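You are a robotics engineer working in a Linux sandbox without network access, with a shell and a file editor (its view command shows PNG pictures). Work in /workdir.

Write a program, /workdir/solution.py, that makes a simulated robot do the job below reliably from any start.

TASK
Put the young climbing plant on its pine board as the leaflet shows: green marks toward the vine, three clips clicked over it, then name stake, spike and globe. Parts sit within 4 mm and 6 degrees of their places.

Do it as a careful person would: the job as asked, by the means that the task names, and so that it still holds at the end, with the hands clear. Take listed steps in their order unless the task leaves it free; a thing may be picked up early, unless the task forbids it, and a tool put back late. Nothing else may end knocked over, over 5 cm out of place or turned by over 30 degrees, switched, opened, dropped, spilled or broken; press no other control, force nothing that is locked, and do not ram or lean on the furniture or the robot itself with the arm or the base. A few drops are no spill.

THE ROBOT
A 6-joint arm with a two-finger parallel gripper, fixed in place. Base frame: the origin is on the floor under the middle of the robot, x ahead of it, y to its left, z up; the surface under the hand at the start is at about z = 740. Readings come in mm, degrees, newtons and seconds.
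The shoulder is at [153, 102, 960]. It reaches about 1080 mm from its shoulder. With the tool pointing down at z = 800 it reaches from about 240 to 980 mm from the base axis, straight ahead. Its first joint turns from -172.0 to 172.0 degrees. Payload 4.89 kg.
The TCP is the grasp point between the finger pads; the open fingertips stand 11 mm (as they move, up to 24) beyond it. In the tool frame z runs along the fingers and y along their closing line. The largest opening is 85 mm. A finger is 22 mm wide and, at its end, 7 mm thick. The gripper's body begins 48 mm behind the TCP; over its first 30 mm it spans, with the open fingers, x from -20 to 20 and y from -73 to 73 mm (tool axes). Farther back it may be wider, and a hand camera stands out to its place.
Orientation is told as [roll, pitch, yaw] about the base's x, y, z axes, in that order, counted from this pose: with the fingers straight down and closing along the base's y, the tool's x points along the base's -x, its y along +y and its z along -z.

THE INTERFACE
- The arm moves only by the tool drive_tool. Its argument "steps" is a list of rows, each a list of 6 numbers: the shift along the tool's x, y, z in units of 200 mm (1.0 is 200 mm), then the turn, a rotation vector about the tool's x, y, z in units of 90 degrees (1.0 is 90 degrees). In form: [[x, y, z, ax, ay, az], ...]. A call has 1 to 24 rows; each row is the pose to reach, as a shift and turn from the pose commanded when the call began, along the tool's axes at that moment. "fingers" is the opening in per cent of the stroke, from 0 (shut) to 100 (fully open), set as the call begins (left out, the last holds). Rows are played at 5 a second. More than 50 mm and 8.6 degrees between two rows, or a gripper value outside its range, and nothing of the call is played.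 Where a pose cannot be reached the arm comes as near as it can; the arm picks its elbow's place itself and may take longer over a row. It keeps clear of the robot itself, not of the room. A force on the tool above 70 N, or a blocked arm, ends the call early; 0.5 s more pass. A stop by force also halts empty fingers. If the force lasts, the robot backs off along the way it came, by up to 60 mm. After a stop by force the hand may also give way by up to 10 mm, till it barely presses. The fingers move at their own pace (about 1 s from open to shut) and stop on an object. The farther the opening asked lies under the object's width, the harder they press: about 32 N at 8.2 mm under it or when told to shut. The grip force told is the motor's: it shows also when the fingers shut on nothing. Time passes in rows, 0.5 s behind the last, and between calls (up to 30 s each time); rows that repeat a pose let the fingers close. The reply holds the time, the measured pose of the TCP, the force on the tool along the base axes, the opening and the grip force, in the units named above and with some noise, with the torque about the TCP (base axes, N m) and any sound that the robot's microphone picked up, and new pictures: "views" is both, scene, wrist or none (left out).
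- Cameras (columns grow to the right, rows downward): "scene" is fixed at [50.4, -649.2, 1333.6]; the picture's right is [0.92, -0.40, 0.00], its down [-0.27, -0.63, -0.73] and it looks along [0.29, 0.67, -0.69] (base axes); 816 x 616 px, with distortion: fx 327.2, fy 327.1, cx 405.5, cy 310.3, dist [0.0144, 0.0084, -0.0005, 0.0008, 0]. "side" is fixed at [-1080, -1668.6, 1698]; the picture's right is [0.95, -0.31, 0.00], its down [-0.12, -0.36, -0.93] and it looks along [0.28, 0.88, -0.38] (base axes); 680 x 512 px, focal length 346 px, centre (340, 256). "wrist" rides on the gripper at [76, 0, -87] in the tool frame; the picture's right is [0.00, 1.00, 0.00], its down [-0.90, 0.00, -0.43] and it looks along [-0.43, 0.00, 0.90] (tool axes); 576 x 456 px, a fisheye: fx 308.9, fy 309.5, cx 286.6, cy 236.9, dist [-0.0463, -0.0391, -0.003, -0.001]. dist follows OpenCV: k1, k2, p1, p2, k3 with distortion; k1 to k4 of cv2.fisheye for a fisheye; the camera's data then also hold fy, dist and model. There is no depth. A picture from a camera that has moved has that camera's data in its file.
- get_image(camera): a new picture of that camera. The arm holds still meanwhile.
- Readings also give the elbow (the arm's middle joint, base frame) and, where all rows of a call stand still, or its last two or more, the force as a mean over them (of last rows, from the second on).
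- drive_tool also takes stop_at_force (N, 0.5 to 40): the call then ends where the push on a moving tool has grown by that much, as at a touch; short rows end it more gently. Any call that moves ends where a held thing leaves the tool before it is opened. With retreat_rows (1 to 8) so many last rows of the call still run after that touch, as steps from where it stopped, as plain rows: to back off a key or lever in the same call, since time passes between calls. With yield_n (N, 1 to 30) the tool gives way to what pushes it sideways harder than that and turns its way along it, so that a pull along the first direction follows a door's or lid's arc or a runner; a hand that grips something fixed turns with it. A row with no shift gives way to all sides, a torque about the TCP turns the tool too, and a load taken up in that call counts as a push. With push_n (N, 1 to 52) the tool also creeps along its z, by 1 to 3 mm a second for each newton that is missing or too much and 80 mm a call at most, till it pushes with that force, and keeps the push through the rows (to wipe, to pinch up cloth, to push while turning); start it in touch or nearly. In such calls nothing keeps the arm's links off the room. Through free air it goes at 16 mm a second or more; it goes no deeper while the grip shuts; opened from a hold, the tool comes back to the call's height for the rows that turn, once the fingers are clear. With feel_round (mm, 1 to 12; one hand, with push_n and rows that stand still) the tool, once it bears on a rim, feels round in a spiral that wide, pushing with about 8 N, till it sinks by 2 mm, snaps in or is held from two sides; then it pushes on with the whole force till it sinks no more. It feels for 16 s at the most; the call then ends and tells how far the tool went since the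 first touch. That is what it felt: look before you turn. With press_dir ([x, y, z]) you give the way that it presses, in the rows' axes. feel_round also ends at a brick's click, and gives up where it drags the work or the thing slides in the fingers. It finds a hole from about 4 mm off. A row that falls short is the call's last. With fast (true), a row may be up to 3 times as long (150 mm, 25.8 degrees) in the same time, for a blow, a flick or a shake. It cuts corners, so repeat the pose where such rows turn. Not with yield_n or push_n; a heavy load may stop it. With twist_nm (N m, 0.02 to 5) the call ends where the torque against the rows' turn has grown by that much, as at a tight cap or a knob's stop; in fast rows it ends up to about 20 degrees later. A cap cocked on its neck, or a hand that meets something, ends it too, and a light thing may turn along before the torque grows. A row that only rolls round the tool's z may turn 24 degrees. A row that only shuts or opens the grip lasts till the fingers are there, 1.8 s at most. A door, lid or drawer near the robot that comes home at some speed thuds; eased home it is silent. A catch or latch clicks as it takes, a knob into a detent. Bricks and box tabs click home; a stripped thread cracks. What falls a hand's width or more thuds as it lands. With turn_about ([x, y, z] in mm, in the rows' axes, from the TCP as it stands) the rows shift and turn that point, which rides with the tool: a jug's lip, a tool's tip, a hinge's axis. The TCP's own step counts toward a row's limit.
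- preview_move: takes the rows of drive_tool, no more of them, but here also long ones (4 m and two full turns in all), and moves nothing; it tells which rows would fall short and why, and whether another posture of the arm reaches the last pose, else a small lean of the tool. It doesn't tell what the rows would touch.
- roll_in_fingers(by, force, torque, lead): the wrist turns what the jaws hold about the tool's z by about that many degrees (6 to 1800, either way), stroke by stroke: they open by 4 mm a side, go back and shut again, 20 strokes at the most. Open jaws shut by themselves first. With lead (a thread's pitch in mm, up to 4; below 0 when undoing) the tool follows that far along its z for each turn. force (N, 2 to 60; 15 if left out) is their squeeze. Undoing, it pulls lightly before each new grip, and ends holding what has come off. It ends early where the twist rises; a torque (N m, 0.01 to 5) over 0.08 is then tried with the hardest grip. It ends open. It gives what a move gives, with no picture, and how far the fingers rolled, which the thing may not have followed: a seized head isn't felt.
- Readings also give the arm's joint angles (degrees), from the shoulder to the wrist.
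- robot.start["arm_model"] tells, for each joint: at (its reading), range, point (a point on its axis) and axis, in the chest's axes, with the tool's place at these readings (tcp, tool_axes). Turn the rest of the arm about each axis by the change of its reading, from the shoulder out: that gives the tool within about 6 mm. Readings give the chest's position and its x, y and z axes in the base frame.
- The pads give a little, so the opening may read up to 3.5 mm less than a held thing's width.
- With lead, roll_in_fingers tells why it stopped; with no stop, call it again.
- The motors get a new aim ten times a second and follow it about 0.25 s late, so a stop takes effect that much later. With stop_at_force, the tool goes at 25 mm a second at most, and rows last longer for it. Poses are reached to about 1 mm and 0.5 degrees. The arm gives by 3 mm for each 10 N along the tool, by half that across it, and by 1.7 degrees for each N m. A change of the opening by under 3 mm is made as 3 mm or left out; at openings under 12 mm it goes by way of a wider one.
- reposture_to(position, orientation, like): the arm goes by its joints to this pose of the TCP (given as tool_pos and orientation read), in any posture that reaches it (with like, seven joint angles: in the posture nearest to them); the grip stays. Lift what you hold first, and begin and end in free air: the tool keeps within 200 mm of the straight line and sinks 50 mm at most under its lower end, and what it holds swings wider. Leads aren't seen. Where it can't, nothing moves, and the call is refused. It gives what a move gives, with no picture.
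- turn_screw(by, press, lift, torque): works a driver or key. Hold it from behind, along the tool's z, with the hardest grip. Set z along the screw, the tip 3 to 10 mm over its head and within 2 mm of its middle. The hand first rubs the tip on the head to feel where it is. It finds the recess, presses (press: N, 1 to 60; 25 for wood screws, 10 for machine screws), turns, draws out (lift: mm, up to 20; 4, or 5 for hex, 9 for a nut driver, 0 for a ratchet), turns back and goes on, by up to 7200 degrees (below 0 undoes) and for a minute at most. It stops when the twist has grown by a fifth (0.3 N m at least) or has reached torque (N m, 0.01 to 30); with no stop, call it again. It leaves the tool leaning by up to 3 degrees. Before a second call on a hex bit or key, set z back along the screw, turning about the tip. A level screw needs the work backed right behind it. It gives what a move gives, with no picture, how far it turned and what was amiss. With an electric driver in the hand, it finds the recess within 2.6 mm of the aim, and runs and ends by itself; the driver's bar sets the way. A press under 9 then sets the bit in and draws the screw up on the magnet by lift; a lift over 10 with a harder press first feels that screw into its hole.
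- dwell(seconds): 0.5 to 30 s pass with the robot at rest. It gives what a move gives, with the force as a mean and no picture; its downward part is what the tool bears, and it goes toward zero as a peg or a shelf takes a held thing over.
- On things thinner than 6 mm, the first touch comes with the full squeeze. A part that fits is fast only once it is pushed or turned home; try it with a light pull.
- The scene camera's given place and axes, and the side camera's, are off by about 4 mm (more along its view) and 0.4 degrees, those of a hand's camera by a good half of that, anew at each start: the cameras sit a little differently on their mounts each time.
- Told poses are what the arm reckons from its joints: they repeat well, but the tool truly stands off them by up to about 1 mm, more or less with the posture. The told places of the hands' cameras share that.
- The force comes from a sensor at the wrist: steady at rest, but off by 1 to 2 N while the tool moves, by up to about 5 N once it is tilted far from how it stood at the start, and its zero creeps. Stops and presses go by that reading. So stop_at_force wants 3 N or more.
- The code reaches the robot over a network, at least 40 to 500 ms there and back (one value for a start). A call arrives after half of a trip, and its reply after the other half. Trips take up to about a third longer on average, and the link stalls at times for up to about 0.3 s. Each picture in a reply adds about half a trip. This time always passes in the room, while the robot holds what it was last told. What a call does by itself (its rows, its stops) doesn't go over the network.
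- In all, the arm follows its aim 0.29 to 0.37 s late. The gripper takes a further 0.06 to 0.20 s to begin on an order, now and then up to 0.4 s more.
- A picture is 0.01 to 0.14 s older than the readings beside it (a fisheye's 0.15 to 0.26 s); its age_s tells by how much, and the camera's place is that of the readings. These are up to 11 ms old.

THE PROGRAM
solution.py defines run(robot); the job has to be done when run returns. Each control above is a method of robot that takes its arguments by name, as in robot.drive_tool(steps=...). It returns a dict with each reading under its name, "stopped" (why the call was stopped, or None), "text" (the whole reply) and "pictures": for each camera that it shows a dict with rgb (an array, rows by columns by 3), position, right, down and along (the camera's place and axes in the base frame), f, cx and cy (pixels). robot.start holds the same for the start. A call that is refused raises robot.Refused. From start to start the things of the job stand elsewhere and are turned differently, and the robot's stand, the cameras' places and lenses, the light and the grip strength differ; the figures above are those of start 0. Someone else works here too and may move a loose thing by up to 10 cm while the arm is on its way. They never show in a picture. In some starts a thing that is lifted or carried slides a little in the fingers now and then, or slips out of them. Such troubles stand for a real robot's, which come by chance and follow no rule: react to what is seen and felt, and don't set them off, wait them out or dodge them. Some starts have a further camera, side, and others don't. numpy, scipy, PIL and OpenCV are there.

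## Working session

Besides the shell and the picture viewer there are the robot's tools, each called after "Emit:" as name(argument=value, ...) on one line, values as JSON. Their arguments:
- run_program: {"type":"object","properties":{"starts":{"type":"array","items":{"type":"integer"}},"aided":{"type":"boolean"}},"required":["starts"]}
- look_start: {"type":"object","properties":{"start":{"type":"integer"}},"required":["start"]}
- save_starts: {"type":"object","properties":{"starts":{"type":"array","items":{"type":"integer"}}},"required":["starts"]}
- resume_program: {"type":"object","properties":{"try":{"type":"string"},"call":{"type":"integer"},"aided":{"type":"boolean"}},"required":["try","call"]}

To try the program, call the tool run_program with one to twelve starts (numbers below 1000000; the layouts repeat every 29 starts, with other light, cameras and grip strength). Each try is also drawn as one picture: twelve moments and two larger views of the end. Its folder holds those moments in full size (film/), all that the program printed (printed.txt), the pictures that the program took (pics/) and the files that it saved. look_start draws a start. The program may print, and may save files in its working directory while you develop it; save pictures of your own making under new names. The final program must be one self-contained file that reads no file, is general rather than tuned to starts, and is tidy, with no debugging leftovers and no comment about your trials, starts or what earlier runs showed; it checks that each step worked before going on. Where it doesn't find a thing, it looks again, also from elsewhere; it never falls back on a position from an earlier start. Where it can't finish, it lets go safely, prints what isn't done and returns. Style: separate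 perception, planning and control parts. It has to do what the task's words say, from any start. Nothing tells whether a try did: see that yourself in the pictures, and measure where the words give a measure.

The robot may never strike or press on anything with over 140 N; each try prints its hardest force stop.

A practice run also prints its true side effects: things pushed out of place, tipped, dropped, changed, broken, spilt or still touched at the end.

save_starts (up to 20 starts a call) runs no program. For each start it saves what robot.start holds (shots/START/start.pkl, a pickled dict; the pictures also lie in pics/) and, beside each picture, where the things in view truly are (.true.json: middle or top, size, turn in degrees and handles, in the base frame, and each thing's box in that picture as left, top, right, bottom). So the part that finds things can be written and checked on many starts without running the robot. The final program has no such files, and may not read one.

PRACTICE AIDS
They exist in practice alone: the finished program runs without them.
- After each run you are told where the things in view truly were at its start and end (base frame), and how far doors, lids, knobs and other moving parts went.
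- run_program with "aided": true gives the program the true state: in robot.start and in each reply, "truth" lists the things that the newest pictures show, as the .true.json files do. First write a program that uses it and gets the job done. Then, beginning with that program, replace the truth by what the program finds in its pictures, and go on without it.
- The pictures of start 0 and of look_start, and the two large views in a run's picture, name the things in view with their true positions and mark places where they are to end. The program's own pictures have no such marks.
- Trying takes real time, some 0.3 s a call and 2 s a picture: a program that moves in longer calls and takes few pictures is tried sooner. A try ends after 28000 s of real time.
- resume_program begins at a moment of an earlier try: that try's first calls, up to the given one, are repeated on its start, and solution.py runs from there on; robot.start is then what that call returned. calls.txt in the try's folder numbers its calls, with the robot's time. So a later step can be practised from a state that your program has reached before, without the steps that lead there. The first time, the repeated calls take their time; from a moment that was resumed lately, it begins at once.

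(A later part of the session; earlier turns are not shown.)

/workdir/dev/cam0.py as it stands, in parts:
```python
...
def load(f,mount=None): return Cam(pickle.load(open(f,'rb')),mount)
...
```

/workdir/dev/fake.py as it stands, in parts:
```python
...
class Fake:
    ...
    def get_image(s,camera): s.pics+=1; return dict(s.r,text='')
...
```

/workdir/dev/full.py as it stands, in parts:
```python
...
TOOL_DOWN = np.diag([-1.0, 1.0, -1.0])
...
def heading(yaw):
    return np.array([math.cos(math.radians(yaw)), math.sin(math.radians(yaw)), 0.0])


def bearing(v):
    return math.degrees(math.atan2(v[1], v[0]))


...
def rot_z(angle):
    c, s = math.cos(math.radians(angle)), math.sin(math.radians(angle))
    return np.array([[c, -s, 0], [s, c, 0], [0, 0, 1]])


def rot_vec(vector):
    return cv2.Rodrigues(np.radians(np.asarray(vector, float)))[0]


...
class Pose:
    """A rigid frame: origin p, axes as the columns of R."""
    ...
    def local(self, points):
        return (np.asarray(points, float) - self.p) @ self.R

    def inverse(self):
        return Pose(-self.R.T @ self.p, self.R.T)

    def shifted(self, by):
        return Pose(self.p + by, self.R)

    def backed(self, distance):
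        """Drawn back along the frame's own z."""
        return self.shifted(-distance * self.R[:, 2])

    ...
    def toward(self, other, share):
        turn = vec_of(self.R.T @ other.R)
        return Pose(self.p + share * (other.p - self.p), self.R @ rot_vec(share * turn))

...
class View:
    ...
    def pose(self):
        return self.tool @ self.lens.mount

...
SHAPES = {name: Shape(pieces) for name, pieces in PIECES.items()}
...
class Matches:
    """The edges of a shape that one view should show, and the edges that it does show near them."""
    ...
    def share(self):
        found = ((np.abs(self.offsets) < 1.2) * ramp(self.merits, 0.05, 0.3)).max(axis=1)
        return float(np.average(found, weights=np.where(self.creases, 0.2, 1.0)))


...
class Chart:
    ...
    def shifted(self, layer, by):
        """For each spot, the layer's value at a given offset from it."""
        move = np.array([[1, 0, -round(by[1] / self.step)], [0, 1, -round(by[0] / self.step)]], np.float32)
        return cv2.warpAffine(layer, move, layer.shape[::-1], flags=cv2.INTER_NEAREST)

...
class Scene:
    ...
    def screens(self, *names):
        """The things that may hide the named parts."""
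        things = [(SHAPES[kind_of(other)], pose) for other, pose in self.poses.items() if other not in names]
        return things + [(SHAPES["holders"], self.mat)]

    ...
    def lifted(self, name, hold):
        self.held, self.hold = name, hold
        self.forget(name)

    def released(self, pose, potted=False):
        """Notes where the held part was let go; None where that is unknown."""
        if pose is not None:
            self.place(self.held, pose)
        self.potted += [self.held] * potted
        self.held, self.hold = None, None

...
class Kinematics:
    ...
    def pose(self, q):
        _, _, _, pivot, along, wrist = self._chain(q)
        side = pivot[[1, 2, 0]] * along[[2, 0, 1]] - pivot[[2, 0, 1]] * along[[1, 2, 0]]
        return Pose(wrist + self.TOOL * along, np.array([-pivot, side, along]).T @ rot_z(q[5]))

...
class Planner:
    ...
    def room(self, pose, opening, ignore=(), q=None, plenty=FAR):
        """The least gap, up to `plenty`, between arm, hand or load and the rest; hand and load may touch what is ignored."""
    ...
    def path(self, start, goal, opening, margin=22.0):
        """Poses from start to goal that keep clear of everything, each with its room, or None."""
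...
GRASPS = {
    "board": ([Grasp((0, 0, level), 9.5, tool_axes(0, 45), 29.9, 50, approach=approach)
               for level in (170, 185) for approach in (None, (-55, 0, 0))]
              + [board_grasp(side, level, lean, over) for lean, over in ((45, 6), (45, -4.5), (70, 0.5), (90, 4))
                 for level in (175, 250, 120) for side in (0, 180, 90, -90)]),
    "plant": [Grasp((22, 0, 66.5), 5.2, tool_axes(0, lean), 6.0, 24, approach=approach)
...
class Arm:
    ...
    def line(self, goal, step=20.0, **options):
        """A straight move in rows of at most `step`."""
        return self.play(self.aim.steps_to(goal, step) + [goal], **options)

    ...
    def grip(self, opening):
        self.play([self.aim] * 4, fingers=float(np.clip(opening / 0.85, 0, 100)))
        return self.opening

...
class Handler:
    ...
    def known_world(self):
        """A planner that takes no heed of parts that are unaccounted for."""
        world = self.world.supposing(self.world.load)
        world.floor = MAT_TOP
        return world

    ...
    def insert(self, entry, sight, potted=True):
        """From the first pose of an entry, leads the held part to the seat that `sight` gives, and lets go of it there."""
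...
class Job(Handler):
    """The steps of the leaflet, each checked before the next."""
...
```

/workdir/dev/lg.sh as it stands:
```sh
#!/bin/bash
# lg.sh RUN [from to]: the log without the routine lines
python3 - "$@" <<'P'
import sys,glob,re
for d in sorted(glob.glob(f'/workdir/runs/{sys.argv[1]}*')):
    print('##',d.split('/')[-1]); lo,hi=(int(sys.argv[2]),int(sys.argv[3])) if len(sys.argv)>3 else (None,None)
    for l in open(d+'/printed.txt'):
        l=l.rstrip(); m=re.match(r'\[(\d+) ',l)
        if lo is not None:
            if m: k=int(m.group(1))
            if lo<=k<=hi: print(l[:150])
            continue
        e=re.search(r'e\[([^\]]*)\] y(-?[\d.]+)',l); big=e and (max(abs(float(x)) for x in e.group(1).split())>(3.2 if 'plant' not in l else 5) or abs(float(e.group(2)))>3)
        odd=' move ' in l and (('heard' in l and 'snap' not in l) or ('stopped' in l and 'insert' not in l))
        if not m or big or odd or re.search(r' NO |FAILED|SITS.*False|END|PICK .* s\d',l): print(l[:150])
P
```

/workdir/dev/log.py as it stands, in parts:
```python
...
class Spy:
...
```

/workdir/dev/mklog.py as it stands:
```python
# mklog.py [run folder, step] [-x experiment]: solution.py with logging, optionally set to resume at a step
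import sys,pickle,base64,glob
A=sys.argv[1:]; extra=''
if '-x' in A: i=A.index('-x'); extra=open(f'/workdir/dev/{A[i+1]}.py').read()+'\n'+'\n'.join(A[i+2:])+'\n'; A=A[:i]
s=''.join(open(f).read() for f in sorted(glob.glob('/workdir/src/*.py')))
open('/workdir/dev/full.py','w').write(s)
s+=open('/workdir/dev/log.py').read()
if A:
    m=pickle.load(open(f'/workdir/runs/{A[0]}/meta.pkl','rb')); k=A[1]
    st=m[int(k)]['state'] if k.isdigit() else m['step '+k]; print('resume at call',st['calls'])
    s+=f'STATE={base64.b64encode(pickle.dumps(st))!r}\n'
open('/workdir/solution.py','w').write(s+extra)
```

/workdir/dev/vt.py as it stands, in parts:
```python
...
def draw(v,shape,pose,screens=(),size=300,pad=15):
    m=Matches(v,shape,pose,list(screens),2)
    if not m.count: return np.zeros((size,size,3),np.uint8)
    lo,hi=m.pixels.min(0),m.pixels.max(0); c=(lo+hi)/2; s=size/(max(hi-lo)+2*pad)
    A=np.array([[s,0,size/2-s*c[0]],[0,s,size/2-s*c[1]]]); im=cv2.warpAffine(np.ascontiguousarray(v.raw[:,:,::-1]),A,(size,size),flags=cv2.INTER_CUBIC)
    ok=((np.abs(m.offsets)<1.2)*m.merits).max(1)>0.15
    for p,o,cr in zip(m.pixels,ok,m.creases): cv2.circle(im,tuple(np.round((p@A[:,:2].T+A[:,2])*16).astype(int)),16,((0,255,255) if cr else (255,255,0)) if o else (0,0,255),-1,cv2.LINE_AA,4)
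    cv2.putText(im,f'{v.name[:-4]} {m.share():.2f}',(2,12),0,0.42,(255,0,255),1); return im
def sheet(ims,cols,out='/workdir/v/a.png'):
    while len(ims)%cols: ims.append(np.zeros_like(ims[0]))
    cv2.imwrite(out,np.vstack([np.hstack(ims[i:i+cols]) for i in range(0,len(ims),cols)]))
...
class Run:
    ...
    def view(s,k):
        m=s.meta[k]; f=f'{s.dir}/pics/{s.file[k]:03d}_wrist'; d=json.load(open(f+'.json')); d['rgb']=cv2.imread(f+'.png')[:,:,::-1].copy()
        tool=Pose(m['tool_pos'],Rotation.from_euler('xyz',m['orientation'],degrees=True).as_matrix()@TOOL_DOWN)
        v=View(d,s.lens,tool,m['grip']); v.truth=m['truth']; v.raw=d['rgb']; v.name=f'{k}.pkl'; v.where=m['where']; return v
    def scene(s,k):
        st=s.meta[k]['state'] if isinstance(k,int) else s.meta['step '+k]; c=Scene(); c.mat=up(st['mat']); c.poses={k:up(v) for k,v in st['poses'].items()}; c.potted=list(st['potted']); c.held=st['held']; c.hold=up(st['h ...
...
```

```bash
cd /workdir; head -20 runs/041_start7/printed.txt | cut -c1-170; python3 - <<'E'
import cv2,numpy as np
ims=[cv2.resize(cv2.imread(f'runs/041_start7/w{k}.png')[200:480,60:420],None,fx=1.2,fy=1.2,interpolation=cv2.INTER_CUBIC) for k in range(9)]
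cv2.imwrite('v/a.png',np.vstack([np.hstack(ims[i:i+3]) for i in (0,3,6)]))
E
```

```text
0 [725.8 129.1 894. ] [1.8, 0.0, -1.6] [([698.0, 111.0, 931.0], 25, -96.0)]
[119 252s]  move line F [ 1.8  0.3 -1. ] w 0.0 g 23.9 p [686.9, 129.8, 886.3] 
1 [686.9 129.8 886.3] [1.8, 0.3, -1.0] [([693.0, 110.0, 890.0], 41, -151.0)]
[120 255s]  move line F [ 1.3  0.7 -0.9] w 0.0 g 24.2 p [648.1, 129.8, 879.8] 
2 [648.1 129.8 879.8] [1.3, 0.7, -0.9] [([683.0, 110.0, 883.0], 45, -158.0)]
[121 258s]  move line F [ 1.5  0.3 -1.1] w 0.0 g 24.2 p [608.9, 130.9, 872.0] 
3 [608.9 130.9 872. ] [1.5, 0.3, -1.1] [([671.0, 116.0, 879.0], 48, -153.0)]
[122 260s]  move line F [ 1.4  0.5 -0.9] w 0.0 g 23.6 p [570.4, 130.8, 864.5] 
4 [570.4 130.8 864.5] [1.4, 0.5, -0.9] [([652.0, 114.0, 878.0], 50, -151.0)]
[123 263s]  move line F [3.2 0.7 3.7] w 0.0 g 24.4 p [531.8, 131.1, 860.1] 
5 [531.8 131.1 860.1] [3.2, 0.7, 3.7] [([625.0, 100.0, 877.0], 51, -155.0)]
[124 265s]  move line F [0.1 1.  0.6] w 0.0 g 23.6 p [513.9, 131.1, 859.4] stopped in row 3: the force on the tool changed by as much as was aske
6 [513.9 131.1 859.4] [0.1, 1.0, 0.6] [([607.0, 95.0, 874.0], 50, -157.0)]
[125 267s]  move line F [ 0.2  0.3 -0.2] w 0.0 g 24.0 p [503.6, 132.1, 859.0] stopped in row 3: the force on the tool changed by as much as was aske
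7 [503.6 132.1 859. ] [0.2, 0.3, -0.2] [([597.0, 93.0, 874.0], 50, -158.0)]
[126 269s]  move line F [-0.2  0.2 -0.5] w 0.0 g 24.6 p [489.8, 132.4, 858.8] stopped in row 3: the force on the tool changed by as much as was aske
8 [489.8 132.4 858.8] [-0.2, 0.2, -0.5] [([582.0, 89.0, 875.0], 50, -160.0)]
                                                                                                                                                                          
```

View /workdir/v/a.png

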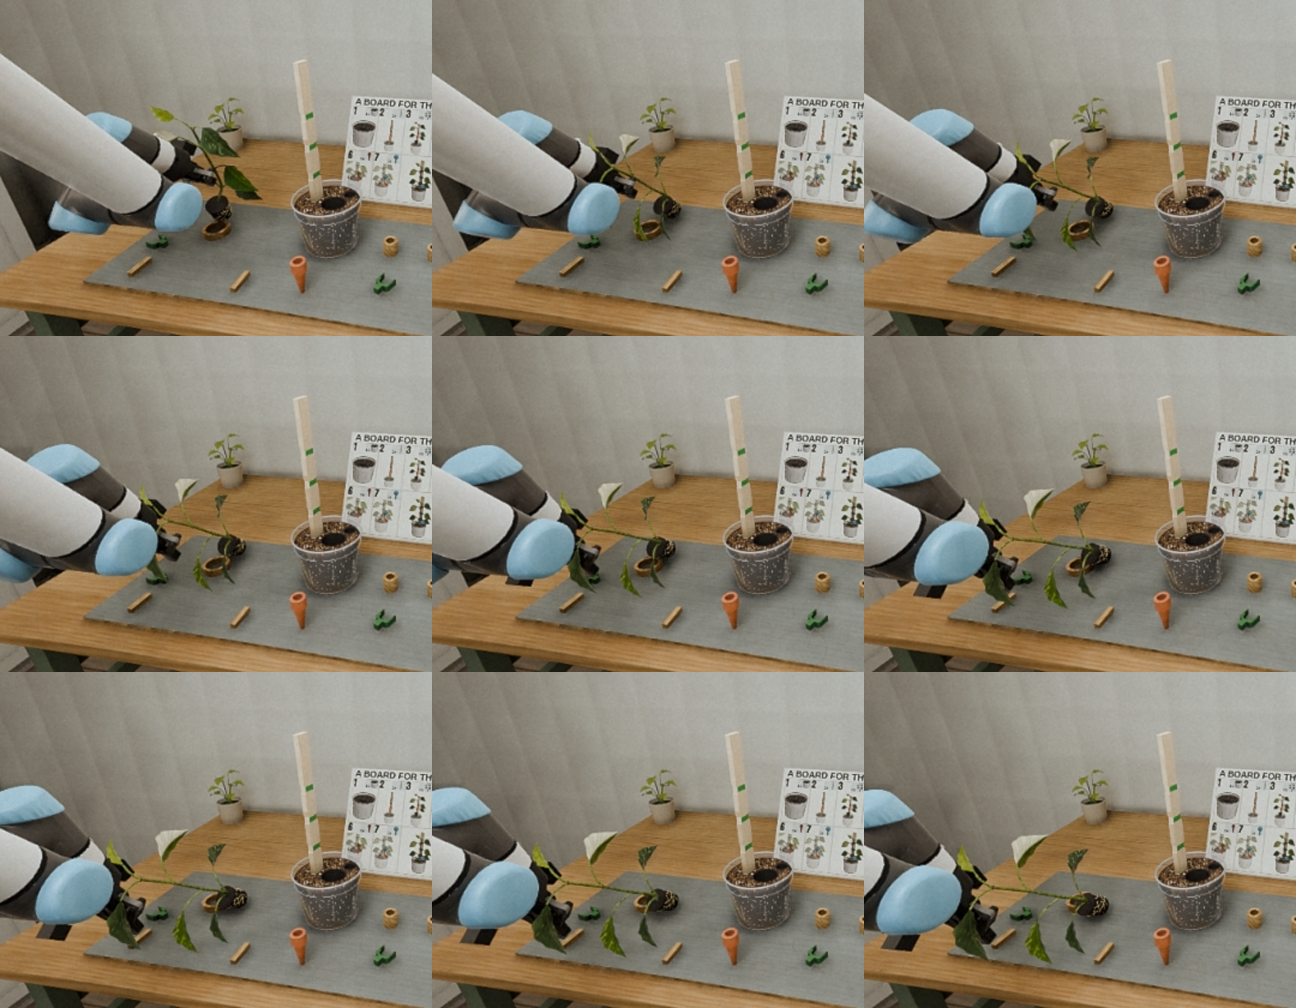

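```bash
cd /workdir; cat > dev/e41.py <<'E'
def run(robot):
    robot=Spy(robot); j=Job(robot); s=j.scene; s.poses.setdefault('plant',Pose()); s.lifted('plant',GRASPS['plant'][0].pose.inverse()); j.arm.aim=j.arm.pose; j.arm.empty_under=None; n=[0]
    def shot():
        r=robot.r.get_image(camera='scene'); cv2.imwrite(f'w{n[0]}.png',r['pictures']['scene']['rgb'][:,:,::-1]); print(n[0],j.arm.pose.p,j.arm.reply['force'],[(s.mat.local(t['centre']).round(0),t['tilt'],t['yaw']) for t in r['truth'] if 'climb' in t['name']]); n[0]+=1
    s.released(None); a=j.arm.aim; shot()
    def go(goal,parts):
        b=j.arm.aim
        for k in range(1,parts+1):
            ok=j.arm.line(b.toward(goal,k/parts),12,stop_at_force=7); shot()
            if not ok: break
    WAY(j,a,go)
    print(' '*1900)
def up_only(j,a,go): go(a.shifted(320*Z),8)
E
python3 dev/mklog.py 040_start7 112 -x e41 "WAY=up_only"
cat > dev/ws.py <<'E'
import cv2,numpy as np,glob,sys
d=glob.glob(f'/workdir/runs/{sys.argv[1]}*')[0]; x,y=int(sys.argv[2]),int(sys.argv[3])
fs=sorted(glob.glob(d+'/w*.png'),key=lambda f:int(f.split('/w')[-1][:-4]))
ims=[cv2.imread(f)[y:y+300,x:x+330] for f in fs]
while len(ims)%4: ims.append(ims[0]*0)
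cv2.imwrite('/workdir/v/a.png',np.vstack([np.hstack(ims[i:i+4]) for i in range(0,len(ims),4)]))
print(''.join(l for l in open(d+'/printed.txt') if l[0].isdigit()))
E
```

```text
resume at call 112
```

Emit:
resume_program(try="040_start7", call=118, aided=true)

```text
start 7: the program ran to its end; ended at 272 s after 17 calls; force stops 0; side effects: none; picture: runs/042_start7/film.png
truly, at the start (base frame, mm): filled nursery pot middle [740.0, -162.0, 811.0], turned -19.0 degrees; notched pine board middle [578.0, 91.0, 767.0], turned 0.0 degrees; young climbing plant middle [727.0, 130.0, 918.0], turned -90.0 degrees; white name stake middle [593.0, -470.0, 797.0], turned -90.0 degrees; clay watering spike middle [579.0, -165.0, 788.0], turned 159.0 degrees; blue watering globe middle [688.0, -514.0, 797.0], turned 46.0 degrees; green vine clip middle [599.0, -530.0, 756.0], turned 22.0 degrees; green vine clip middle [621.0, -386.0, 756.0], turned -77.0 degrees; green vine clip middle [579.0, -336.0, 756.0], turned -170.0 degrees; staking kit board middle [687.0, -120.0, 761.0], turned -90.0 degrees
truly, at the end (base frame, mm): filled nursery pot middle [739.0, -162.0, 811.0], turned -14.0 degrees; notched pine board middle [746.0, -133.0, 979.0], turned -14.0 degrees; young climbing plant middle [639.0, 19.0, 784.0], turned 115.0 degrees; white name stake middle [592.0, -470.0, 797.0], turned -90.0 degrees; clay watering spike middle [579.0, -165.0, 788.0], turned 159.0 degrees; blue watering globe middle [688.0, -514.0, 797.0], turned 46.0 degrees; green vine clip middle [599.0, -530.0, 756.0], turned 22.0 degrees; green vine clip middle [656.0, 234.0, 756.0], turned -10.0 degrees; green vine clip middle [620.0, -321.0, 756.0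], turned -117.0 degrees
5.9  128.6 1094.1] [2.1, 0.6, -1.3] [(array([-46., 140.,  35.]), 86, 115.0)]
[118 266s]  move line<go<up_only F [ 2.1  0.7 -1.4] w 0.0 g 24.1 p [725.8, 128.9, 1134.1] 
6 [ 725.8  128.9 1134.1] [2.1, 0.7, -1.4] [(array([-46., 140.,  35.]), 86, 115.0)]
[119 269s]  move line<go<up_only F [ 2.   0.2 -1.5] w 0.0 g 24.4 p [725.9, 128.6, 1174.6] 
7 [ 725.9  128.6 1174.6] [2.0, 0.2, -1.5] [(array([-46., 140.,  35.]), 86, 115.0)]
[120 272s]  move line<go<up_only F [ 1.9  0.5 -1.6] w 0.0 g 24.3 p [726.1, 128.4, 1214.1] 
8 [ 726.1  128.4 1214.1] [1.9, 0.5, -1.6] [(array([-46., 140.,  35.]), 86, 115.0)]
```

```bash
cd /workdir; python3 dev/ws.py 042 90 170
```

```text
0 [725.8 129.1 894. ] [1.8, 0.0, -1.6] [(array([ 12., 232., 182.]), 25, -95.0)]
1 [725.9 129.1 934.1] [2.1, 0.5, -1.4] [(array([-23., 164., 102.]), 57, 123.0)]
2 [726.1 129.1 974.1] [1.8, 0.7, -1.5] [(array([-46., 140.,  35.]), 86, 115.0)]
3 [ 726.3  129.  1013.9] [1.8, 0.5, -1.3] [(array([-46., 140.,  35.]), 86, 115.0)]
4 [ 725.4  128.8 1054. ] [1.9, 0.4, -1.1] [(array([-46., 140.,  35.]), 86, 115.0)]
5 [ 725.9  128.6 1094.1] [2.1, 0.6, -1.3] [(array([-46., 140.,  35.]), 86, 115.0)]
6 [ 725.8  128.9 1134.1] [2.1, 0.7, -1.4] [(array([-46., 140.,  35.]), 86, 115.0)]
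7 [ 725.9  128.6 1174.6] [2.0, 0.2, -1.5] [(array([-46., 140.,  35.]), 86, 115.0)]
8 [ 726.1  128.4 1214.1] [1.9, 0.5, -1.6] [(array([-46., 140.,  35.]), 86, 115.0)]
```

View /workdir/v/a.png

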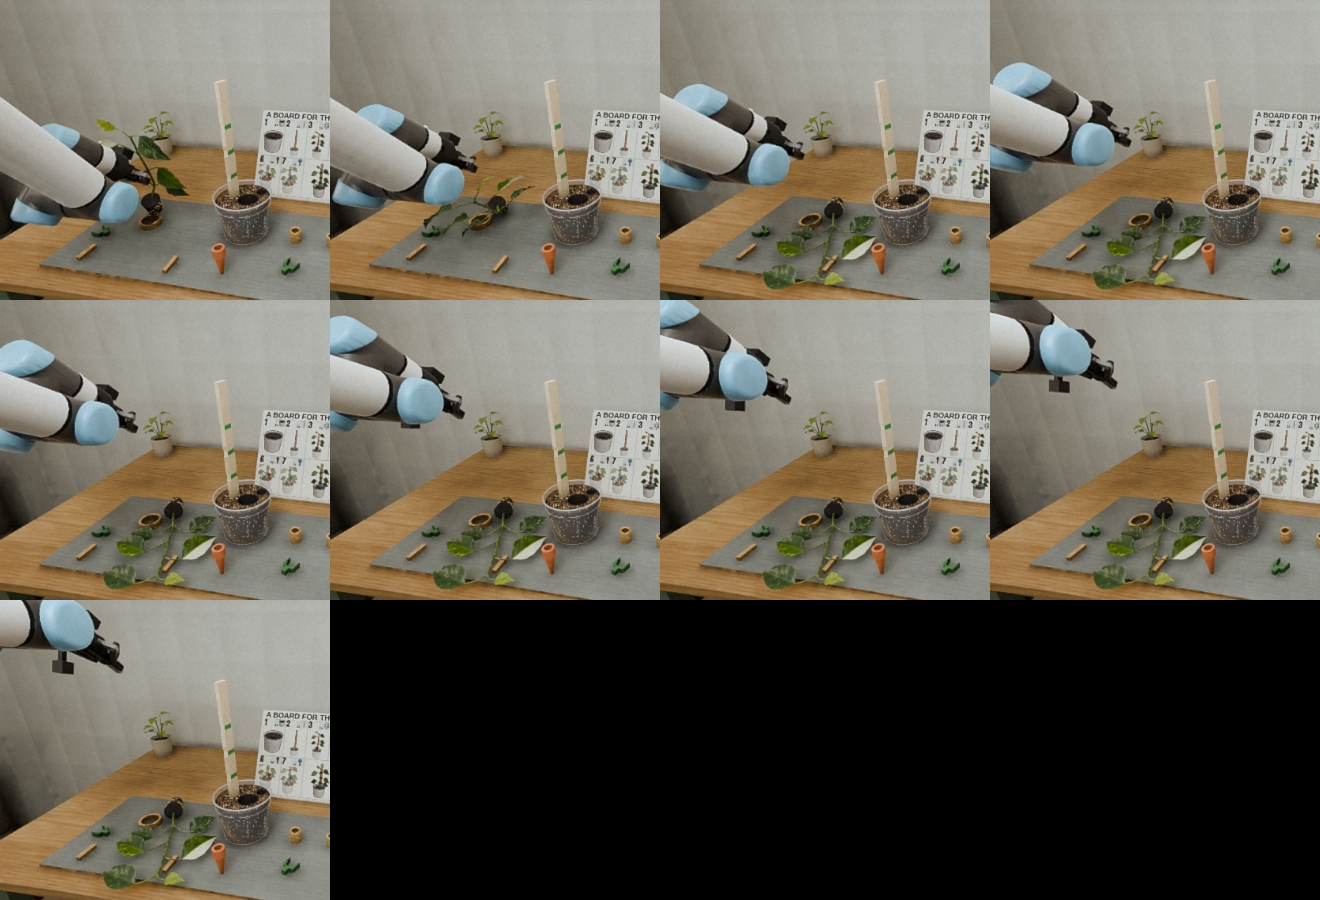

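```bash
cd /workdir; ls runs | tail -16; python3 - <<'E'
import pickle
m=pickle.load(open('runs/034_start1/meta.pkl','rb')); print([k for k in m if isinstance(k,int) and 70<k<90])
E
grep -n "^\[8[01] " runs/034_start1/printed.txt | cut -c1-160; python3 dev/mklog.py 034_start1 75 -x e41 "WAY=up_only"
```

```text
034_start2
034_start3
034_start5
035_start1
036_start1
037_start1
038_start3
039_start3
040_start2
040_start4
040_start5
040_start6
040_start7
040_start8
041_start7
042_start7
[72, 75, 85, 87, 89]
59:[80 189s]  move grip<pick<pick F [-0.8 -1.  -0.3] w 5.9 g 38.8 p [558.3, 255.6, 829.6] 
60:[81 191s]  move line<pick<pick F [-0.5 -1.4 -0.1] w 0.0 g 32.1 p [558.7, 255.6, 892.1] stopped in row 7: the held thing left the tool; the commanded pose is 
resume at call 75
```

Emit:
resume_program(try="034_start1", call=81, aided=true)

```text
start 1: the program ran to its end; ended at 214 s after 17 calls; force stops 0; side effects: cl plant is still touched; picture: runs/043_start1/film.png
truly, at the start (base frame, mm): filled nursery pot middle [784.0, 34.0, 811.0], turned 38.0 degrees; notched pine board middle [480.0, 125.0, 767.0], turned 44.0 degrees; young climbing plant middle [559.0, 256.0, 918.0], turned -46.0 degrees; white name stake middle [883.0, -265.0, 797.0], turned -46.0 degrees; clay watering spike middle [833.0, -85.0, 788.0], turned -22.0 degrees; blue watering globe middle [978.0, -77.0, 797.0], turned -19.0 degrees; green vine clip middle [619.0, -83.0, 756.0], turned -108.0 degrees; green vine clip middle [889.0, -312.0, 756.0], turned 103.0 degrees; green vine clip middle [879.0, -123.0, 756.0], turned -48.0 degrees; staking kit board middle [705.0, 50.0, 761.0], turned -46.0 degrees
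truly, at the end (base frame, mm): filled nursery pot middle [785.0, 36.0, 811.0], turned 11.0 degrees; notched pine board middle [779.0, 65.0, 979.0], turned 10.0 degrees; young climbing plant middle [546.0, 177.0, 1199.0], turned -140.0 degrees; white name stake middle [883.0, -265.0, 797.0], turned -46.0 degrees; clay watering spike middle [833.0, -85.0, 788.0], turned -22.0 degrees; blue watering globe middle [978.0, -77.0, 797.0], turned -19.0 degrees; green vine clip middle [619.0, -83.0, 756.0], turned -108.0 degrees; green vine clip middle [889.0, -312.0, 756.0], turned 103.0 degrees; green vine clip middle [879.0, -123.0, 756.0], turned -48.0 degrees
8 1091.7] [-0.7, -1.1, -0.9] [(array([-25., 203., 329.]), 35, -139.0)]
[81 208s]  move line<go<up_only F [-0.7 -1.6 -0.9] w 0.0 g 32.5 p [558.8, 255.6, 1131.9] 
6 [ 558.8  255.6 1131.9] [-0.7, -1.6, -0.9] [(array([-25., 203., 369.]), 35, -140.0)]
[82 211s]  move line<go<up_only F [-0.3 -1.1 -0.7] w 0.0 g 32.0 p [559.1, 255.9, 1172.1] 
7 [ 559.1  255.9 1172.1] [-0.3, -1.1, -0.7] [(array([-25., 203., 410.]), 35, -139.0)]
[83 214s]  move line<go<up_only F [-1.4 -0.9 -1.7] w 0.0 g 32.5 p [558.9, 255.8, 1212.1] 
8 [ 558.9  255.8 1212.1] [-1.4, -0.9, -1.7] [(array([-25., 203., 450.]), 35, -139.0)]
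```

```bash
cd /workdir; python3 dev/ws.py 043 200 140
```

```text
0 [558.9 255.5 892. ] [-0.5, -1.4, -0.1] [(array([ 19., 235., 158.]), 30, -99.0)]
1 [558.5 256.  932.1] [-0.7, -1.4, -1.7] [(array([-25., 203., 170.]), 35, -139.0)]
2 [558.7 255.9 971.6] [-1.1, -1.8, -1.5] [(array([-24., 204., 209.]), 35, -140.0)]
3 [ 558.4  255.6 1011.9] [-0.8, -1.9, -1.4] [(array([-24., 202., 249.]), 36, -139.0)]
4 [ 558.5  255.3 1052.1] [-1.1, -0.7, -1.3] [(array([-26., 204., 290.]), 35, -140.0)]
5 [ 558.8  255.8 1091.7] [-0.7, -1.1, -0.9] [(array([-25., 203., 329.]), 35, -139.0)]
6 [ 558.8  255.6 1131.9] [-0.7, -1.6, -0.9] [(array([-25., 203., 369.]), 35, -140.0)]
7 [ 559.1  255.9 1172.1] [-0.3, -1.1, -0.7] [(array([-25., 203., 410.]), 35, -139.0)]
8 [ 558.9  255.8 1212.1] [-1.4, -0.9, -1.7] [(array([-25., 203., 450.]), 35, -139.0)]
```

View /workdir/v/a.png

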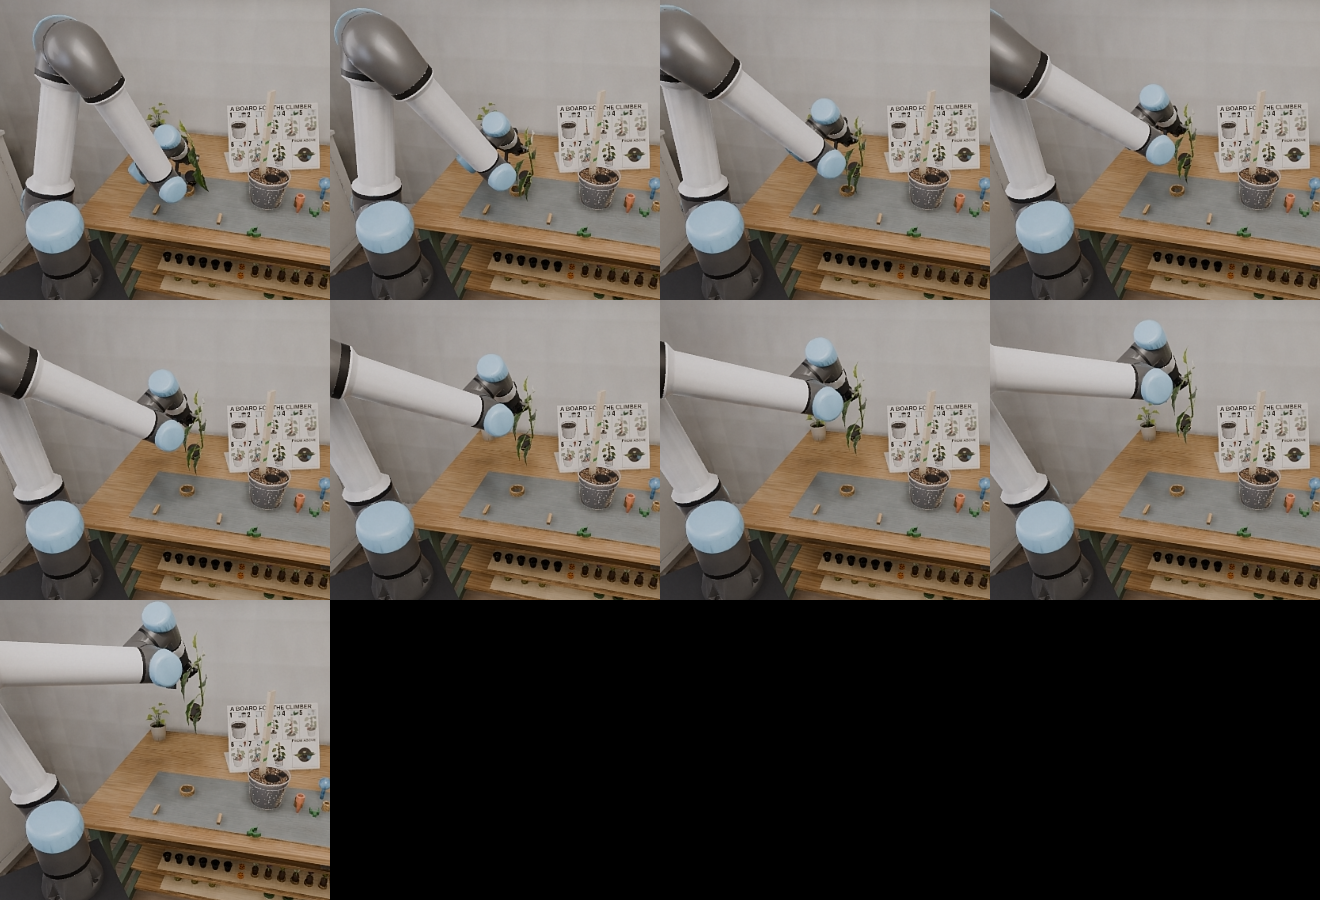

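```bash
cd /workdir; cat >> dev/e41.py <<'E'
def swing(j,a,go):
    along,wrist=a.R[:,2],a.backed(200).p
    axes=rot_vec(Pose(R=a.R@TOOL_DOWN).tilt*heading(bearing(along)+90))@a.R
    h=Pose(wrist-200*Z,axes).shifted(-40*heading(bearing(along))); print('room',j.known_world.room(h,0))
    go(h,4); go(j.arm.aim.shifted(-70*heading(bearing(along))),2); go(j.arm.aim.shifted(250*Z),5)
E
python3 dev/mklog.py 034_start1 75 -x e41 "WAY=swing"; sed -i 's/    print(. .\*1900)/    print("\\n"*1900)/' dev/e41.py
```

```text
resume at call 75
```

Emit:
resume_program(try="034_start1", call=81, aided=true)

```text
start 1: the program ran to its end; ended at 226 s after 23 calls; force stops 0; side effects: cl plant is still touched; picture: runs/044_start1/film.png
truly, at the start (base frame, mm): filled nursery pot middle [784.0, 34.0, 811.0], turned 38.0 degrees; notched pine board middle [480.0, 125.0, 767.0], turned 44.0 degrees; young climbing plant middle [559.0, 256.0, 918.0], turned -46.0 degrees; white name stake middle [883.0, -265.0, 797.0], turned -46.0 degrees; clay watering spike middle [833.0, -85.0, 788.0], turned -22.0 degrees; blue watering globe middle [978.0, -77.0, 797.0], turned -19.0 degrees; green vine clip middle [619.0, -83.0, 756.0], turned -108.0 degrees; green vine clip middle [889.0, -312.0, 756.0], turned 103.0 degrees; green vine clip middle [879.0, -123.0, 756.0], turned -48.0 degrees; staking kit board middle [705.0, 50.0, 761.0], turned -46.0 degrees
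truly, at the end (base frame, mm): filled nursery pot middle [785.0, 36.0, 811.0], turned 11.0 degrees; notched pine board middle [779.0, 65.0, 979.0], turned 10.0 degrees; young climbing plant middle [502.0, 113.0, 1074.0], turned -60.0 degrees; white name stake middle [883.0, -265.0, 797.0], turned -46.0 degrees; clay watering spike middle [833.0, -85.0, 788.0], turned -22.0 degrees; blue watering globe middle [978.0, -77.0, 797.0], turned -19.0 degrees; green vine clip middle [619.0, -83.0, 756.0], turned -108.0 degrees; green vine clip middle [889.0, -312.0, 756.0], turned 103.0 degrees; green vine clip middle [879.0, -123.0, 756.0], turned -48.0 degrees
77.2  81.  932.9] [0.9, -0.2, -1.5] [(array([-101.,  188.,  176.]), 68, -60.0)]
[84 219s]  move line<go<swing F [ 0.9  0.1 -2. ] w 0.0 g 31.8 p [376.8, 81.4, 982.6] 
9 [376.8  81.4 982.6] [0.9, 0.1, -2.0] [(array([-101.,  188.,  226.]), 68, -60.0)]
[85 222s]  move line<go<swing F [ 1.2 -0.9 -0.8] w 0.0 g 31.9 p [376.7, 81.3, 1032.8] 
10 [ 376.7   81.3 1032.8] [1.2, -0.9, -0.8] [(array([-101.,  188.,  276.]), 68, -60.0)]
[86 226s]  move line<go<swing F [ 0.6 -0.4 -1.2] w 0.0 g 32.4 p [376.9, 81.2, 1082.7] 
11 [ 376.9   81.2 1082.7] [0.6, -0.4, -1.2] [(array([-101.,  188.,  325.]), 67, -60.0)]
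```

```bash
cd /workdir; python3 dev/ws.py 044 180 140; cp v/a.png v/b.png; python3 dev/mklog.py 040_start7 112 -x e41 "WAY=swing"
```

```text
0 [558.9 255.5 892. ] [-0.5, -1.4, -0.1] [(array([ 19., 235., 158.]), 30, -99.0)]
1 [525.7 223.8 877.7] [-0.4, -0.6, 0.0] [(array([-21., 202., 132.]), 46, -96.0)]
2 [493.3 192.6 862.8] [-0.2, -0.7, 0.1] [(array([-26., 208., 128.]), 49, -93.0)]
3 [460.2 160.9 847.9] [0.2, -0.9, 0.2] [(array([-34., 205., 112.]), 57, -75.0)]
4 [427.7 129.8 833.4] [1.1, -1.5, 0.3] [(array([-28., 202.,  86.]), 69, -58.0)]
5 [402.4 105.5 832.8] [0.5, -0.1, 0.2] [(array([-61., 193.,  81.]), 70, -59.0)]
6 [376.9  81.  832.8] [1.8, -0.1, -0.9] [(array([-97., 188.,  82.]), 70, -58.0)]
7 [376.6  80.7 882.7] [1.8, -0.3, -0.8] [(array([-102.,  187.,  126.]), 68, -60.0)]
8 [377.2  81.  932.9] [0.9, -0.2, -1.5] [(array([-101.,  188.,  176.]), 68, -60.0)]
9 [376.8  81.4 982.6] [0.9, 0.1, -2.0] [(array([-101.,  188.,  226.]), 68, -60.0)]
10 [ 376.7   81.3 1032.8] [1.2, -0.9, -0.8] [(array([-101.,  188.,  276.]), 68, -60.0)]
11 [ 376.9   81.2 1082.7] [0.6, -0.4, -1.2] [(array([-101.,  188.,  325.]), 67, -60.0)]

resume at call 112
```

Emit:
resume_program(try="040_start7", call=118, aided=true)

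```text
start 7: the program ran to its end; ended at 283 s after 23 calls; force stops 0; side effects: none; picture: runs/045_start7/film.png
truly, at the start (base frame, mm): filled nursery pot middle [740.0, -162.0, 811.0], turned -19.0 degrees; notched pine board middle [578.0, 91.0, 767.0], turned 0.0 degrees; young climbing plant middle [727.0, 130.0, 918.0], turned -90.0 degrees; white name stake middle [593.0, -470.0, 797.0], turned -90.0 degrees; clay watering spike middle [579.0, -165.0, 788.0], turned 159.0 degrees; blue watering globe middle [688.0, -514.0, 797.0], turned 46.0 degrees; green vine clip middle [599.0, -530.0, 756.0], turned 22.0 degrees; green vine clip middle [621.0, -386.0, 756.0], turned -77.0 degrees; green vine clip middle [579.0, -336.0, 756.0], turned -170.0 degrees; staking kit board middle [687.0, -120.0, 761.0], turned -90.0 degrees
truly, at the end (base frame, mm): filled nursery pot middle [739.0, -162.0, 811.0], turned -14.0 degrees; notched pine board middle [746.0, -133.0, 979.0], turned -14.0 degrees; young climbing plant middle [553.0, 206.0, 757.0], turned -125.0 degrees; white name stake middle [592.0, -470.0, 797.0], turned -90.0 degrees; clay watering spike middle [579.0, -165.0, 788.0], turned 159.0 degrees; blue watering globe middle [688.0, -514.0, 797.0], turned 46.0 degrees; green vine clip middle [599.0, -530.0, 756.0], turned 22.0 degrees; green vine clip middle [656.0, 234.0, 756.0], turned -10.0 degrees; green vine clip middle [620.0, -321.0, 756.0], turned -117.0 degrees
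35.1] [-0.6, 0.4, -0.4] [(array([-110.,  202.,  132.]), 46, -161.0)]
[121 276s]  move line<go<swing F [-0.4  0.6 -0.4] w 0.0 g 23.9 p [474.4, 132.2, 985.4] 
9 [474.4 132.2 985.4] [-0.4, 0.6, -0.4] [(array([-105.,  216.,  134.]), 45, -173.0)]
[122 280s]  move line<go<swing F [-0.2  0.5 -0.6] w 0.0 g 24.3 p [473.9, 132.3, 1035.5] 
10 [ 473.9  132.3 1035.5] [-0.2, 0.5, -0.6] [(array([-107.,  223.,  132.]), 46, -172.0)]
[123 283s]  move line<go<swing F [-0.2  0.7 -0.4] w 0.0 g 24.0 p [474.2, 132.7, 1085.1] 
11 [ 474.2  132.7 1085.1] [-0.2, 0.7, -0.4] [(array([-133.,  326.,    8.]), 102, -125.0)]
```

```bash
cd /workdir; python3 dev/ws.py 045 60 170
```

```text
0 [725.8 129.1 894. ] [1.8, 0.0, -1.6] [(array([ 12., 232., 182.]), 25, -95.0)]
1 [680.2 129.9 879.5] [1.5, 0.4, -0.7] [(array([  3., 228., 142.]), 41, -156.0)]
2 [635.5 130.4 864.8] [0.7, 0.8, -0.7] [(array([ -6., 227., 136.]), 44, -160.0)]
3 [589.9 131.1 851. ] [1.4, 0.5, 1.4] [(array([-12., 231., 134.]), 45, -159.0)]
4 [544.7 131.  836.1] [0.6, 0.9, 0.9] [(array([-34., 217., 133.]), 48, -154.0)]
5 [509.6 131.8 835.2] [0.2, 0.8, -0.6] [(array([-69., 205., 130.]), 48, -157.0)]
6 [474.8 132.4 835.2] [0.3, 0.5, 0.1] [(array([-104.,  203.,  130.]), 48, -157.0)]
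7 [474.4 132.5 885.2] [-0.3, 0.6, -0.4] [(array([-110.,  203.,  132.]), 47, -160.0)]
8 [474.4 132.6 935.1] [-0.6, 0.4, -0.4] [(array([-110.,  202.,  132.]), 46, -161.0)]
9 [474.4 132.2 985.4] [-0.4, 0.6, -0.4] [(array([-105.,  216.,  134.]), 45, -173.0)]
10 [ 473.9  132.3 1035.5] [-0.2, 0.5, -0.6] [(array([-107.,  223.,  132.]), 46, -172.0)]
11 [ 474.2  132.7 1085.1] [-0.2, 0.7, -0.4] [(array([-133.,  326.,    8.]), 102, -125.0)]
```

```bash
cd /workdir; python3 - <<'E'
import cv2,numpy as np
a=[cv2.resize(cv2.imread(f'runs/044_start1/w{k}.png')[230:430,220:440],None,fx=1.5,fy=1.5,interpolation=cv2.INTER_CUBIC) for k in (2,4,6,8)]
b=[cv2.resize(cv2.imread(f'runs/045_start7/w{k}.png')[260:460,80:300],None,fx=1.5,fy=1.5,interpolation=cv2.INTER_CUBIC) for k in (2,4,6,9)]
cv2.imwrite('v/a.png',np.vstack([np.hstack(a),np.hstack(b)]))
E
ls runs/044_start1/film runs/044_start1
```

```text
runs/044_start1:
calls.txt
film
film.png
pics
printed.txt
solution.py
w0.png
w1.png
w10.png
w11.png
w2.png
w3.png
w4.png
w5.png
w6.png
w7.png
w8.png
w9.png

runs/044_start1/film:
00_189s.png
01_191s.png
02_195s.png
03_201s.png
04_204s.png
05_207s.png
06_210s.png
07_213s.png
08_216s.png
09_223s.png
10_226s.png
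11_226s.png
```

View /workdir/v/a.png

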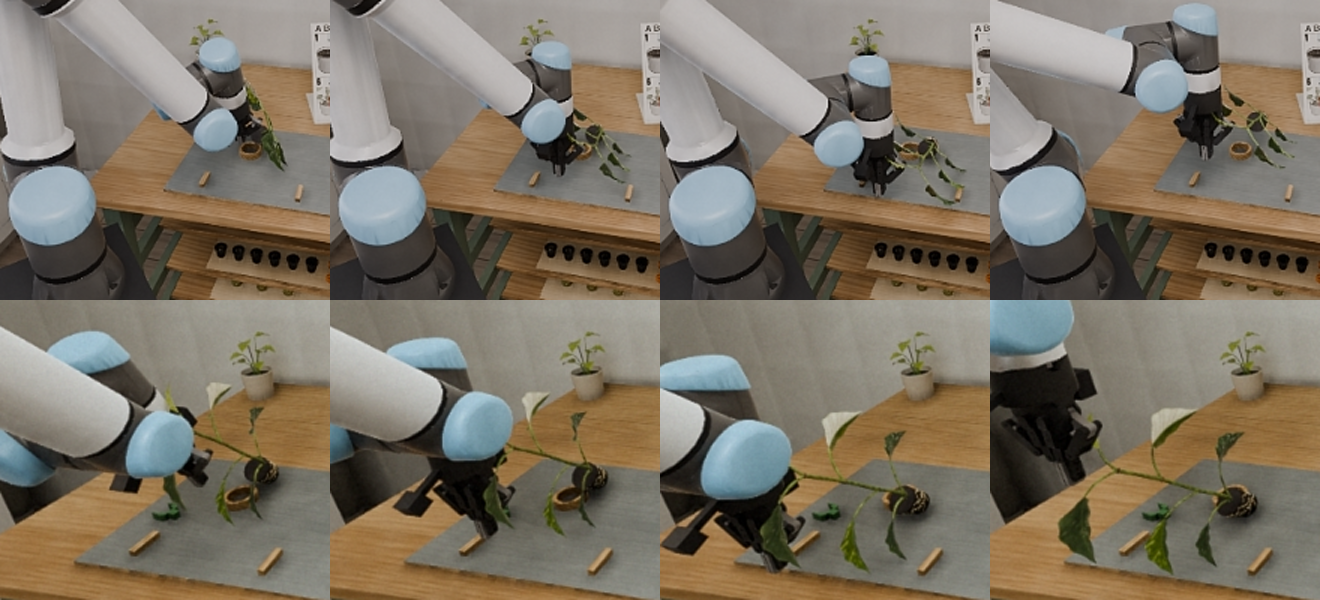

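```bash
cd /workdir; tail -26 runs/044_start1/calls.txt | cut -c1-90 | awk 'NR%2==0'; cat >> dev/e41.py <<'E'
def weigh(j,t=1.5):
    r=j.arm.robot.r.dwell(seconds=t); print('0 dwell',r['force'],r['moment'],j.arm.pose.p)
def shake(j,a,go):
    weigh(j); weigh(j); go(a.shifted(120*Z),1); weigh(j); weigh(j); go(a,1); weigh(j)
    j.arm.grip(85); go(a,1); go(a.shifted(120*Z),1); weigh(j); go(a,1)
    go(a@Pose(R=rot_z(70)),2); weigh(j); go(j.arm.aim.shifted(120*Z),1); weigh(j); go(j.arm.aim.shifted(120*Z),1); weigh(j)
E
python3 dev/mklog.py 034_start1 75 -x e41 "WAY=shake"
```

```text
80 189.3 s drive_tool
82 191.4 s get_image
84 194.7 s get_image
86 197.9 s get_image
88 201.0 s get_image
90 204.2 s get_image
92 206.8 s get_image
94 209.5 s get_image
96 212.8 s get_image
98 216.0 s get_image
100 219.3 s get_image
102 222.6 s get_image
104 225.8 s get_image
resume at call 75
```

Emit:
resume_program(try="044_start1", call=92, aided=true)

```text
start 1: the program ran to its end; ended at 272 s after 29 calls; force stops 0; side effects: none; picture: runs/046_start1/film.png
truly, at the start (base frame, mm): filled nursery pot middle [784.0, 34.0, 811.0], turned 38.0 degrees; notched pine board middle [480.0, 125.0, 767.0], turned 44.0 degrees; young climbing plant middle [559.0, 256.0, 918.0], turned -46.0 degrees; white name stake middle [883.0, -265.0, 797.0], turned -46.0 degrees; clay watering spike middle [833.0, -85.0, 788.0], turned -22.0 degrees; blue watering globe middle [978.0, -77.0, 797.0], turned -19.0 degrees; green vine clip middle [619.0, -83.0, 756.0], turned -108.0 degrees; green vine clip middle [889.0, -312.0, 756.0], turned 103.0 degrees; green vine clip middle [879.0, -123.0, 756.0], turned -48.0 degrees; staking kit board middle [705.0, 50.0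, 761.0], turned -46.0 degrees
truly, at the end (base frame, mm): filled nursery pot middle [785.0, 36.0, 811.0], turned 11.0 degrees; notched pine board middle [779.0, 65.0, 979.0], turned 10.0 degrees; young climbing plant middle [462.0, 147.0, 764.0], turned -64.0 degrees; white name stake middle [883.0, -265.0, 797.0], turned -46.0 degrees; clay watering spike middle [833.0, -85.0, 788.0], turned -22.0 degrees; blue watering globe middle [978.0, -77.0, 797.0], turned -19.0 degrees; green vine clip middle [619.0, -83.0, 756.0], turned -108.0 degrees; green vine clip middle [889.0, -312.0, 756.0], turned 103.0 degrees; green vine clip middle [879.0, -123.0, 756.0], turned -48.0 degrees
-0.7, 0.4] [(array([-106.,  240.,   15.]), 99, -64.0)]
0 dwell [0.5, -0.6, 0.0] [0.09, 0.08, -0.02] [401.7 105.4 833.4]
[84 262s]  move line<go<shake F [ 1.  -0.9 -0.4] w 85.0 g 0.1 p [401.5, 105.2, 952.8] 
8 [401.5 105.2 952.8] [1.0, -0.9, -0.4] [(array([-106.,  240.,   15.]), 99, -64.0)]
0 dwell [0.8, -0.9, 0.1] [0.16, 0.09, -0.03] [401.5 105.2 952.8]
[85 270s]  move line<go<shake F [ 1.1 -0.7  0.2] w 85.0 g 0.1 p [401.3, 105.2, 1072.8] 
9 [ 401.3  105.2 1072.8] [1.1, -0.7, 0.2] [(array([-106.,  240.,   15.]), 99, -64.0)]
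0 dwell [0.9, -0.4, -0.3] [0.08, 0.14, -0.01] [ 401.3  105.2 1072.8]
```

```bash
cd /workdir; python3 dev/ws.py 046 180 140
```

```text
0 [402.7 105.5 832.7] [0.5, -0.3, 0.6] [(array([-61., 193.,  81.]), 70, -59.0)]
0 dwell [0.6, -0.2, 0.2] [0.08, 0.09, -0.01] [402.7 105.5 832.7]
0 dwell [0.5, -0.1, 0.3] [0.07, 0.08, 0.0] [402.7 105.5 832.7]
1 [401.7 105.6 953.1] [2.1, 0.1, -0.7] [(array([-106.,  240.,   15.]), 99, -64.0)]
0 dwell [1.8, -0.2, -0.8] [0.04, 0.26, -0.02] [401.7 105.6 953.1]
0 dwell [1.8, 0.2, -0.7] [-0.01, 0.25, -0.03] [401.7 105.6 953.1]
2 [402.  105.2 833.2] [1.0, -0.7, 0.5] [(array([-106.,  240.,   15.]), 99, -64.0)]
0 dwell [1.3, -0.9, 0.0] [0.15, 0.16, 0.0] [402.  105.2 833.2]
3 [402.1 105.2 833.3] [1.1, -0.3, -0.3] [(array([-106.,  240.,   15.]), 99, -64.0)]
4 [401.2 105.2 953.4] [1.1, 0.2, -0.1] [(array([-106.,  240.,   15.]), 99, -64.0)]
0 dwell [1.0, 0.2, -0.1] [-0.02, 0.12, -0.01] [401.2 105.2 953.4]
5 [401.8 105.3 833.3] [1.5, -1.4, -0.3] [(array([-106.,  240.,   15.]), 99, -64.0)]
6 [401.8 105.3 833.4] [0.5, -0.4, 0.5] [(array([-106.,  240.,   15.]), 99, -64.0)]
7 [401.7 105.4 833.4] [0.5, -0.7, 0.4] [(array([-106.,  240.,   15.]), 99, -64.0)]
0 dwell [0.5, -0.6, 0.0] [0.09, 0.08, -0.02] [401.7 105.4 833.4]
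8 [401.5 105.2 952.8] [1.0, -0.9, -0.4] [(array([-106.,  240.,   15.]), 99, -64.0)]
0 dwell [0.8, -0.9, 0.1] [0.16, 0.09, -0.03] [401.5 105.2 952.8]
9 [ 401.3  105.2 1072.8] [1.1, -0.7, 0.2] [(array([-106.,  240.,   15.]), 99, -64.0)]
0 dwell [0.9, -0.4, -0.3] [0.08, 0.14, -0.01] [ 401.3  105.2 1072.8]
```

```bash
cd /workdir; cat > v/t1.py <<'E'
import sys; sys.path.insert(0,'/workdir/dev')
from vt import *
R=Run('040_start7'); ims=[]
print(R.keys[:30])
for k in (30,33,38,43):
    k=min(x for x in R.keys if x>=k); v=R.view(k); s=R.scene(k); p=s.poses['clip 2']
    m=Matches(v,SHAPES['clip'],p,s.screens('clip 2'),2); print(k,m.count,m.share())
    ims.append(draw(v,SHAPES['clip'],p,s.screens('clip 2'),size=330,pad=40))
sheet(ims,4)
E
python3 v/t1.py; dev/lg.sh 040_start7 28 46 | grep -v move
```

```text
[3, 5, 7, 9, 11, 13, 15, 18, 26, 28, 30, 33, 35, 38, 40, 43, 50, 53, 62, 65, 72, 74, 82, 85, 92, 95, 99, 107, 109, 112]
30 125 0.3821371490949322
33 168 0.3294580042203691
38 171 0.3420365465851318
43 169 0.44682640544140073
## 040_start7
[28 72s] track pot ok 0.97/298 e[-0.9 -0.7 -1.1] y0.1 t0/0 look_closely<locate
[28 72s] ===== clearing cpu 32
[30 77s] track spike ok 1.0/54 e[-1.4 -1.5 -0.1] y0.0 t0/0 follow<look_at
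[30 77s] track globe ok 0.94/77 e[-2.5  1.6 -0.2] y0.0 t0/0 follow<look_at
[30 77s] track clip 2 ok 0.97/129 e[-2.1  0.8 -0.2] y-0.2 t90/90 look_closely<locate
[30 77s] PICK clip 2 s12 tilt 0 room 11
[33 84s] track clip 3 ok 0.68/164 e[-1.7 -1.1 -0.3] y-0.0 t90/90 follow<pick
[33 84s] track clip 2 NO 0.81/171 e[-2.1  0.8 -0.2] y-0.2 t90/90 pick<pick
[33 84s] PICK FAILED
[35 89s] track clip 2 ok 0.97/126 e[-2.   0.6 -0.2] y-0.0 t90/90 look_closely<locate
[35 89s] PICK clip 2 s12 tilt 0 room 11
[38 95s] track clip 2 NO 0.77/172 e[-2.   0.6 -0.2] y-0.0 t90/90 pick<pick
[38 95s] PICK FAILED
[40 99s] track clip 2 ok 0.97/128 e[-2.2  0.7 -0.1] y-0.0 t90/90 look_closely<locate
[40 99s] PICK clip 2 s12 tilt 0 room 11
[43 106s] track clip 2 ok 0.68/169 e[-2.   0.2 -1. ] y0.1 t90/90 pick<pick
```

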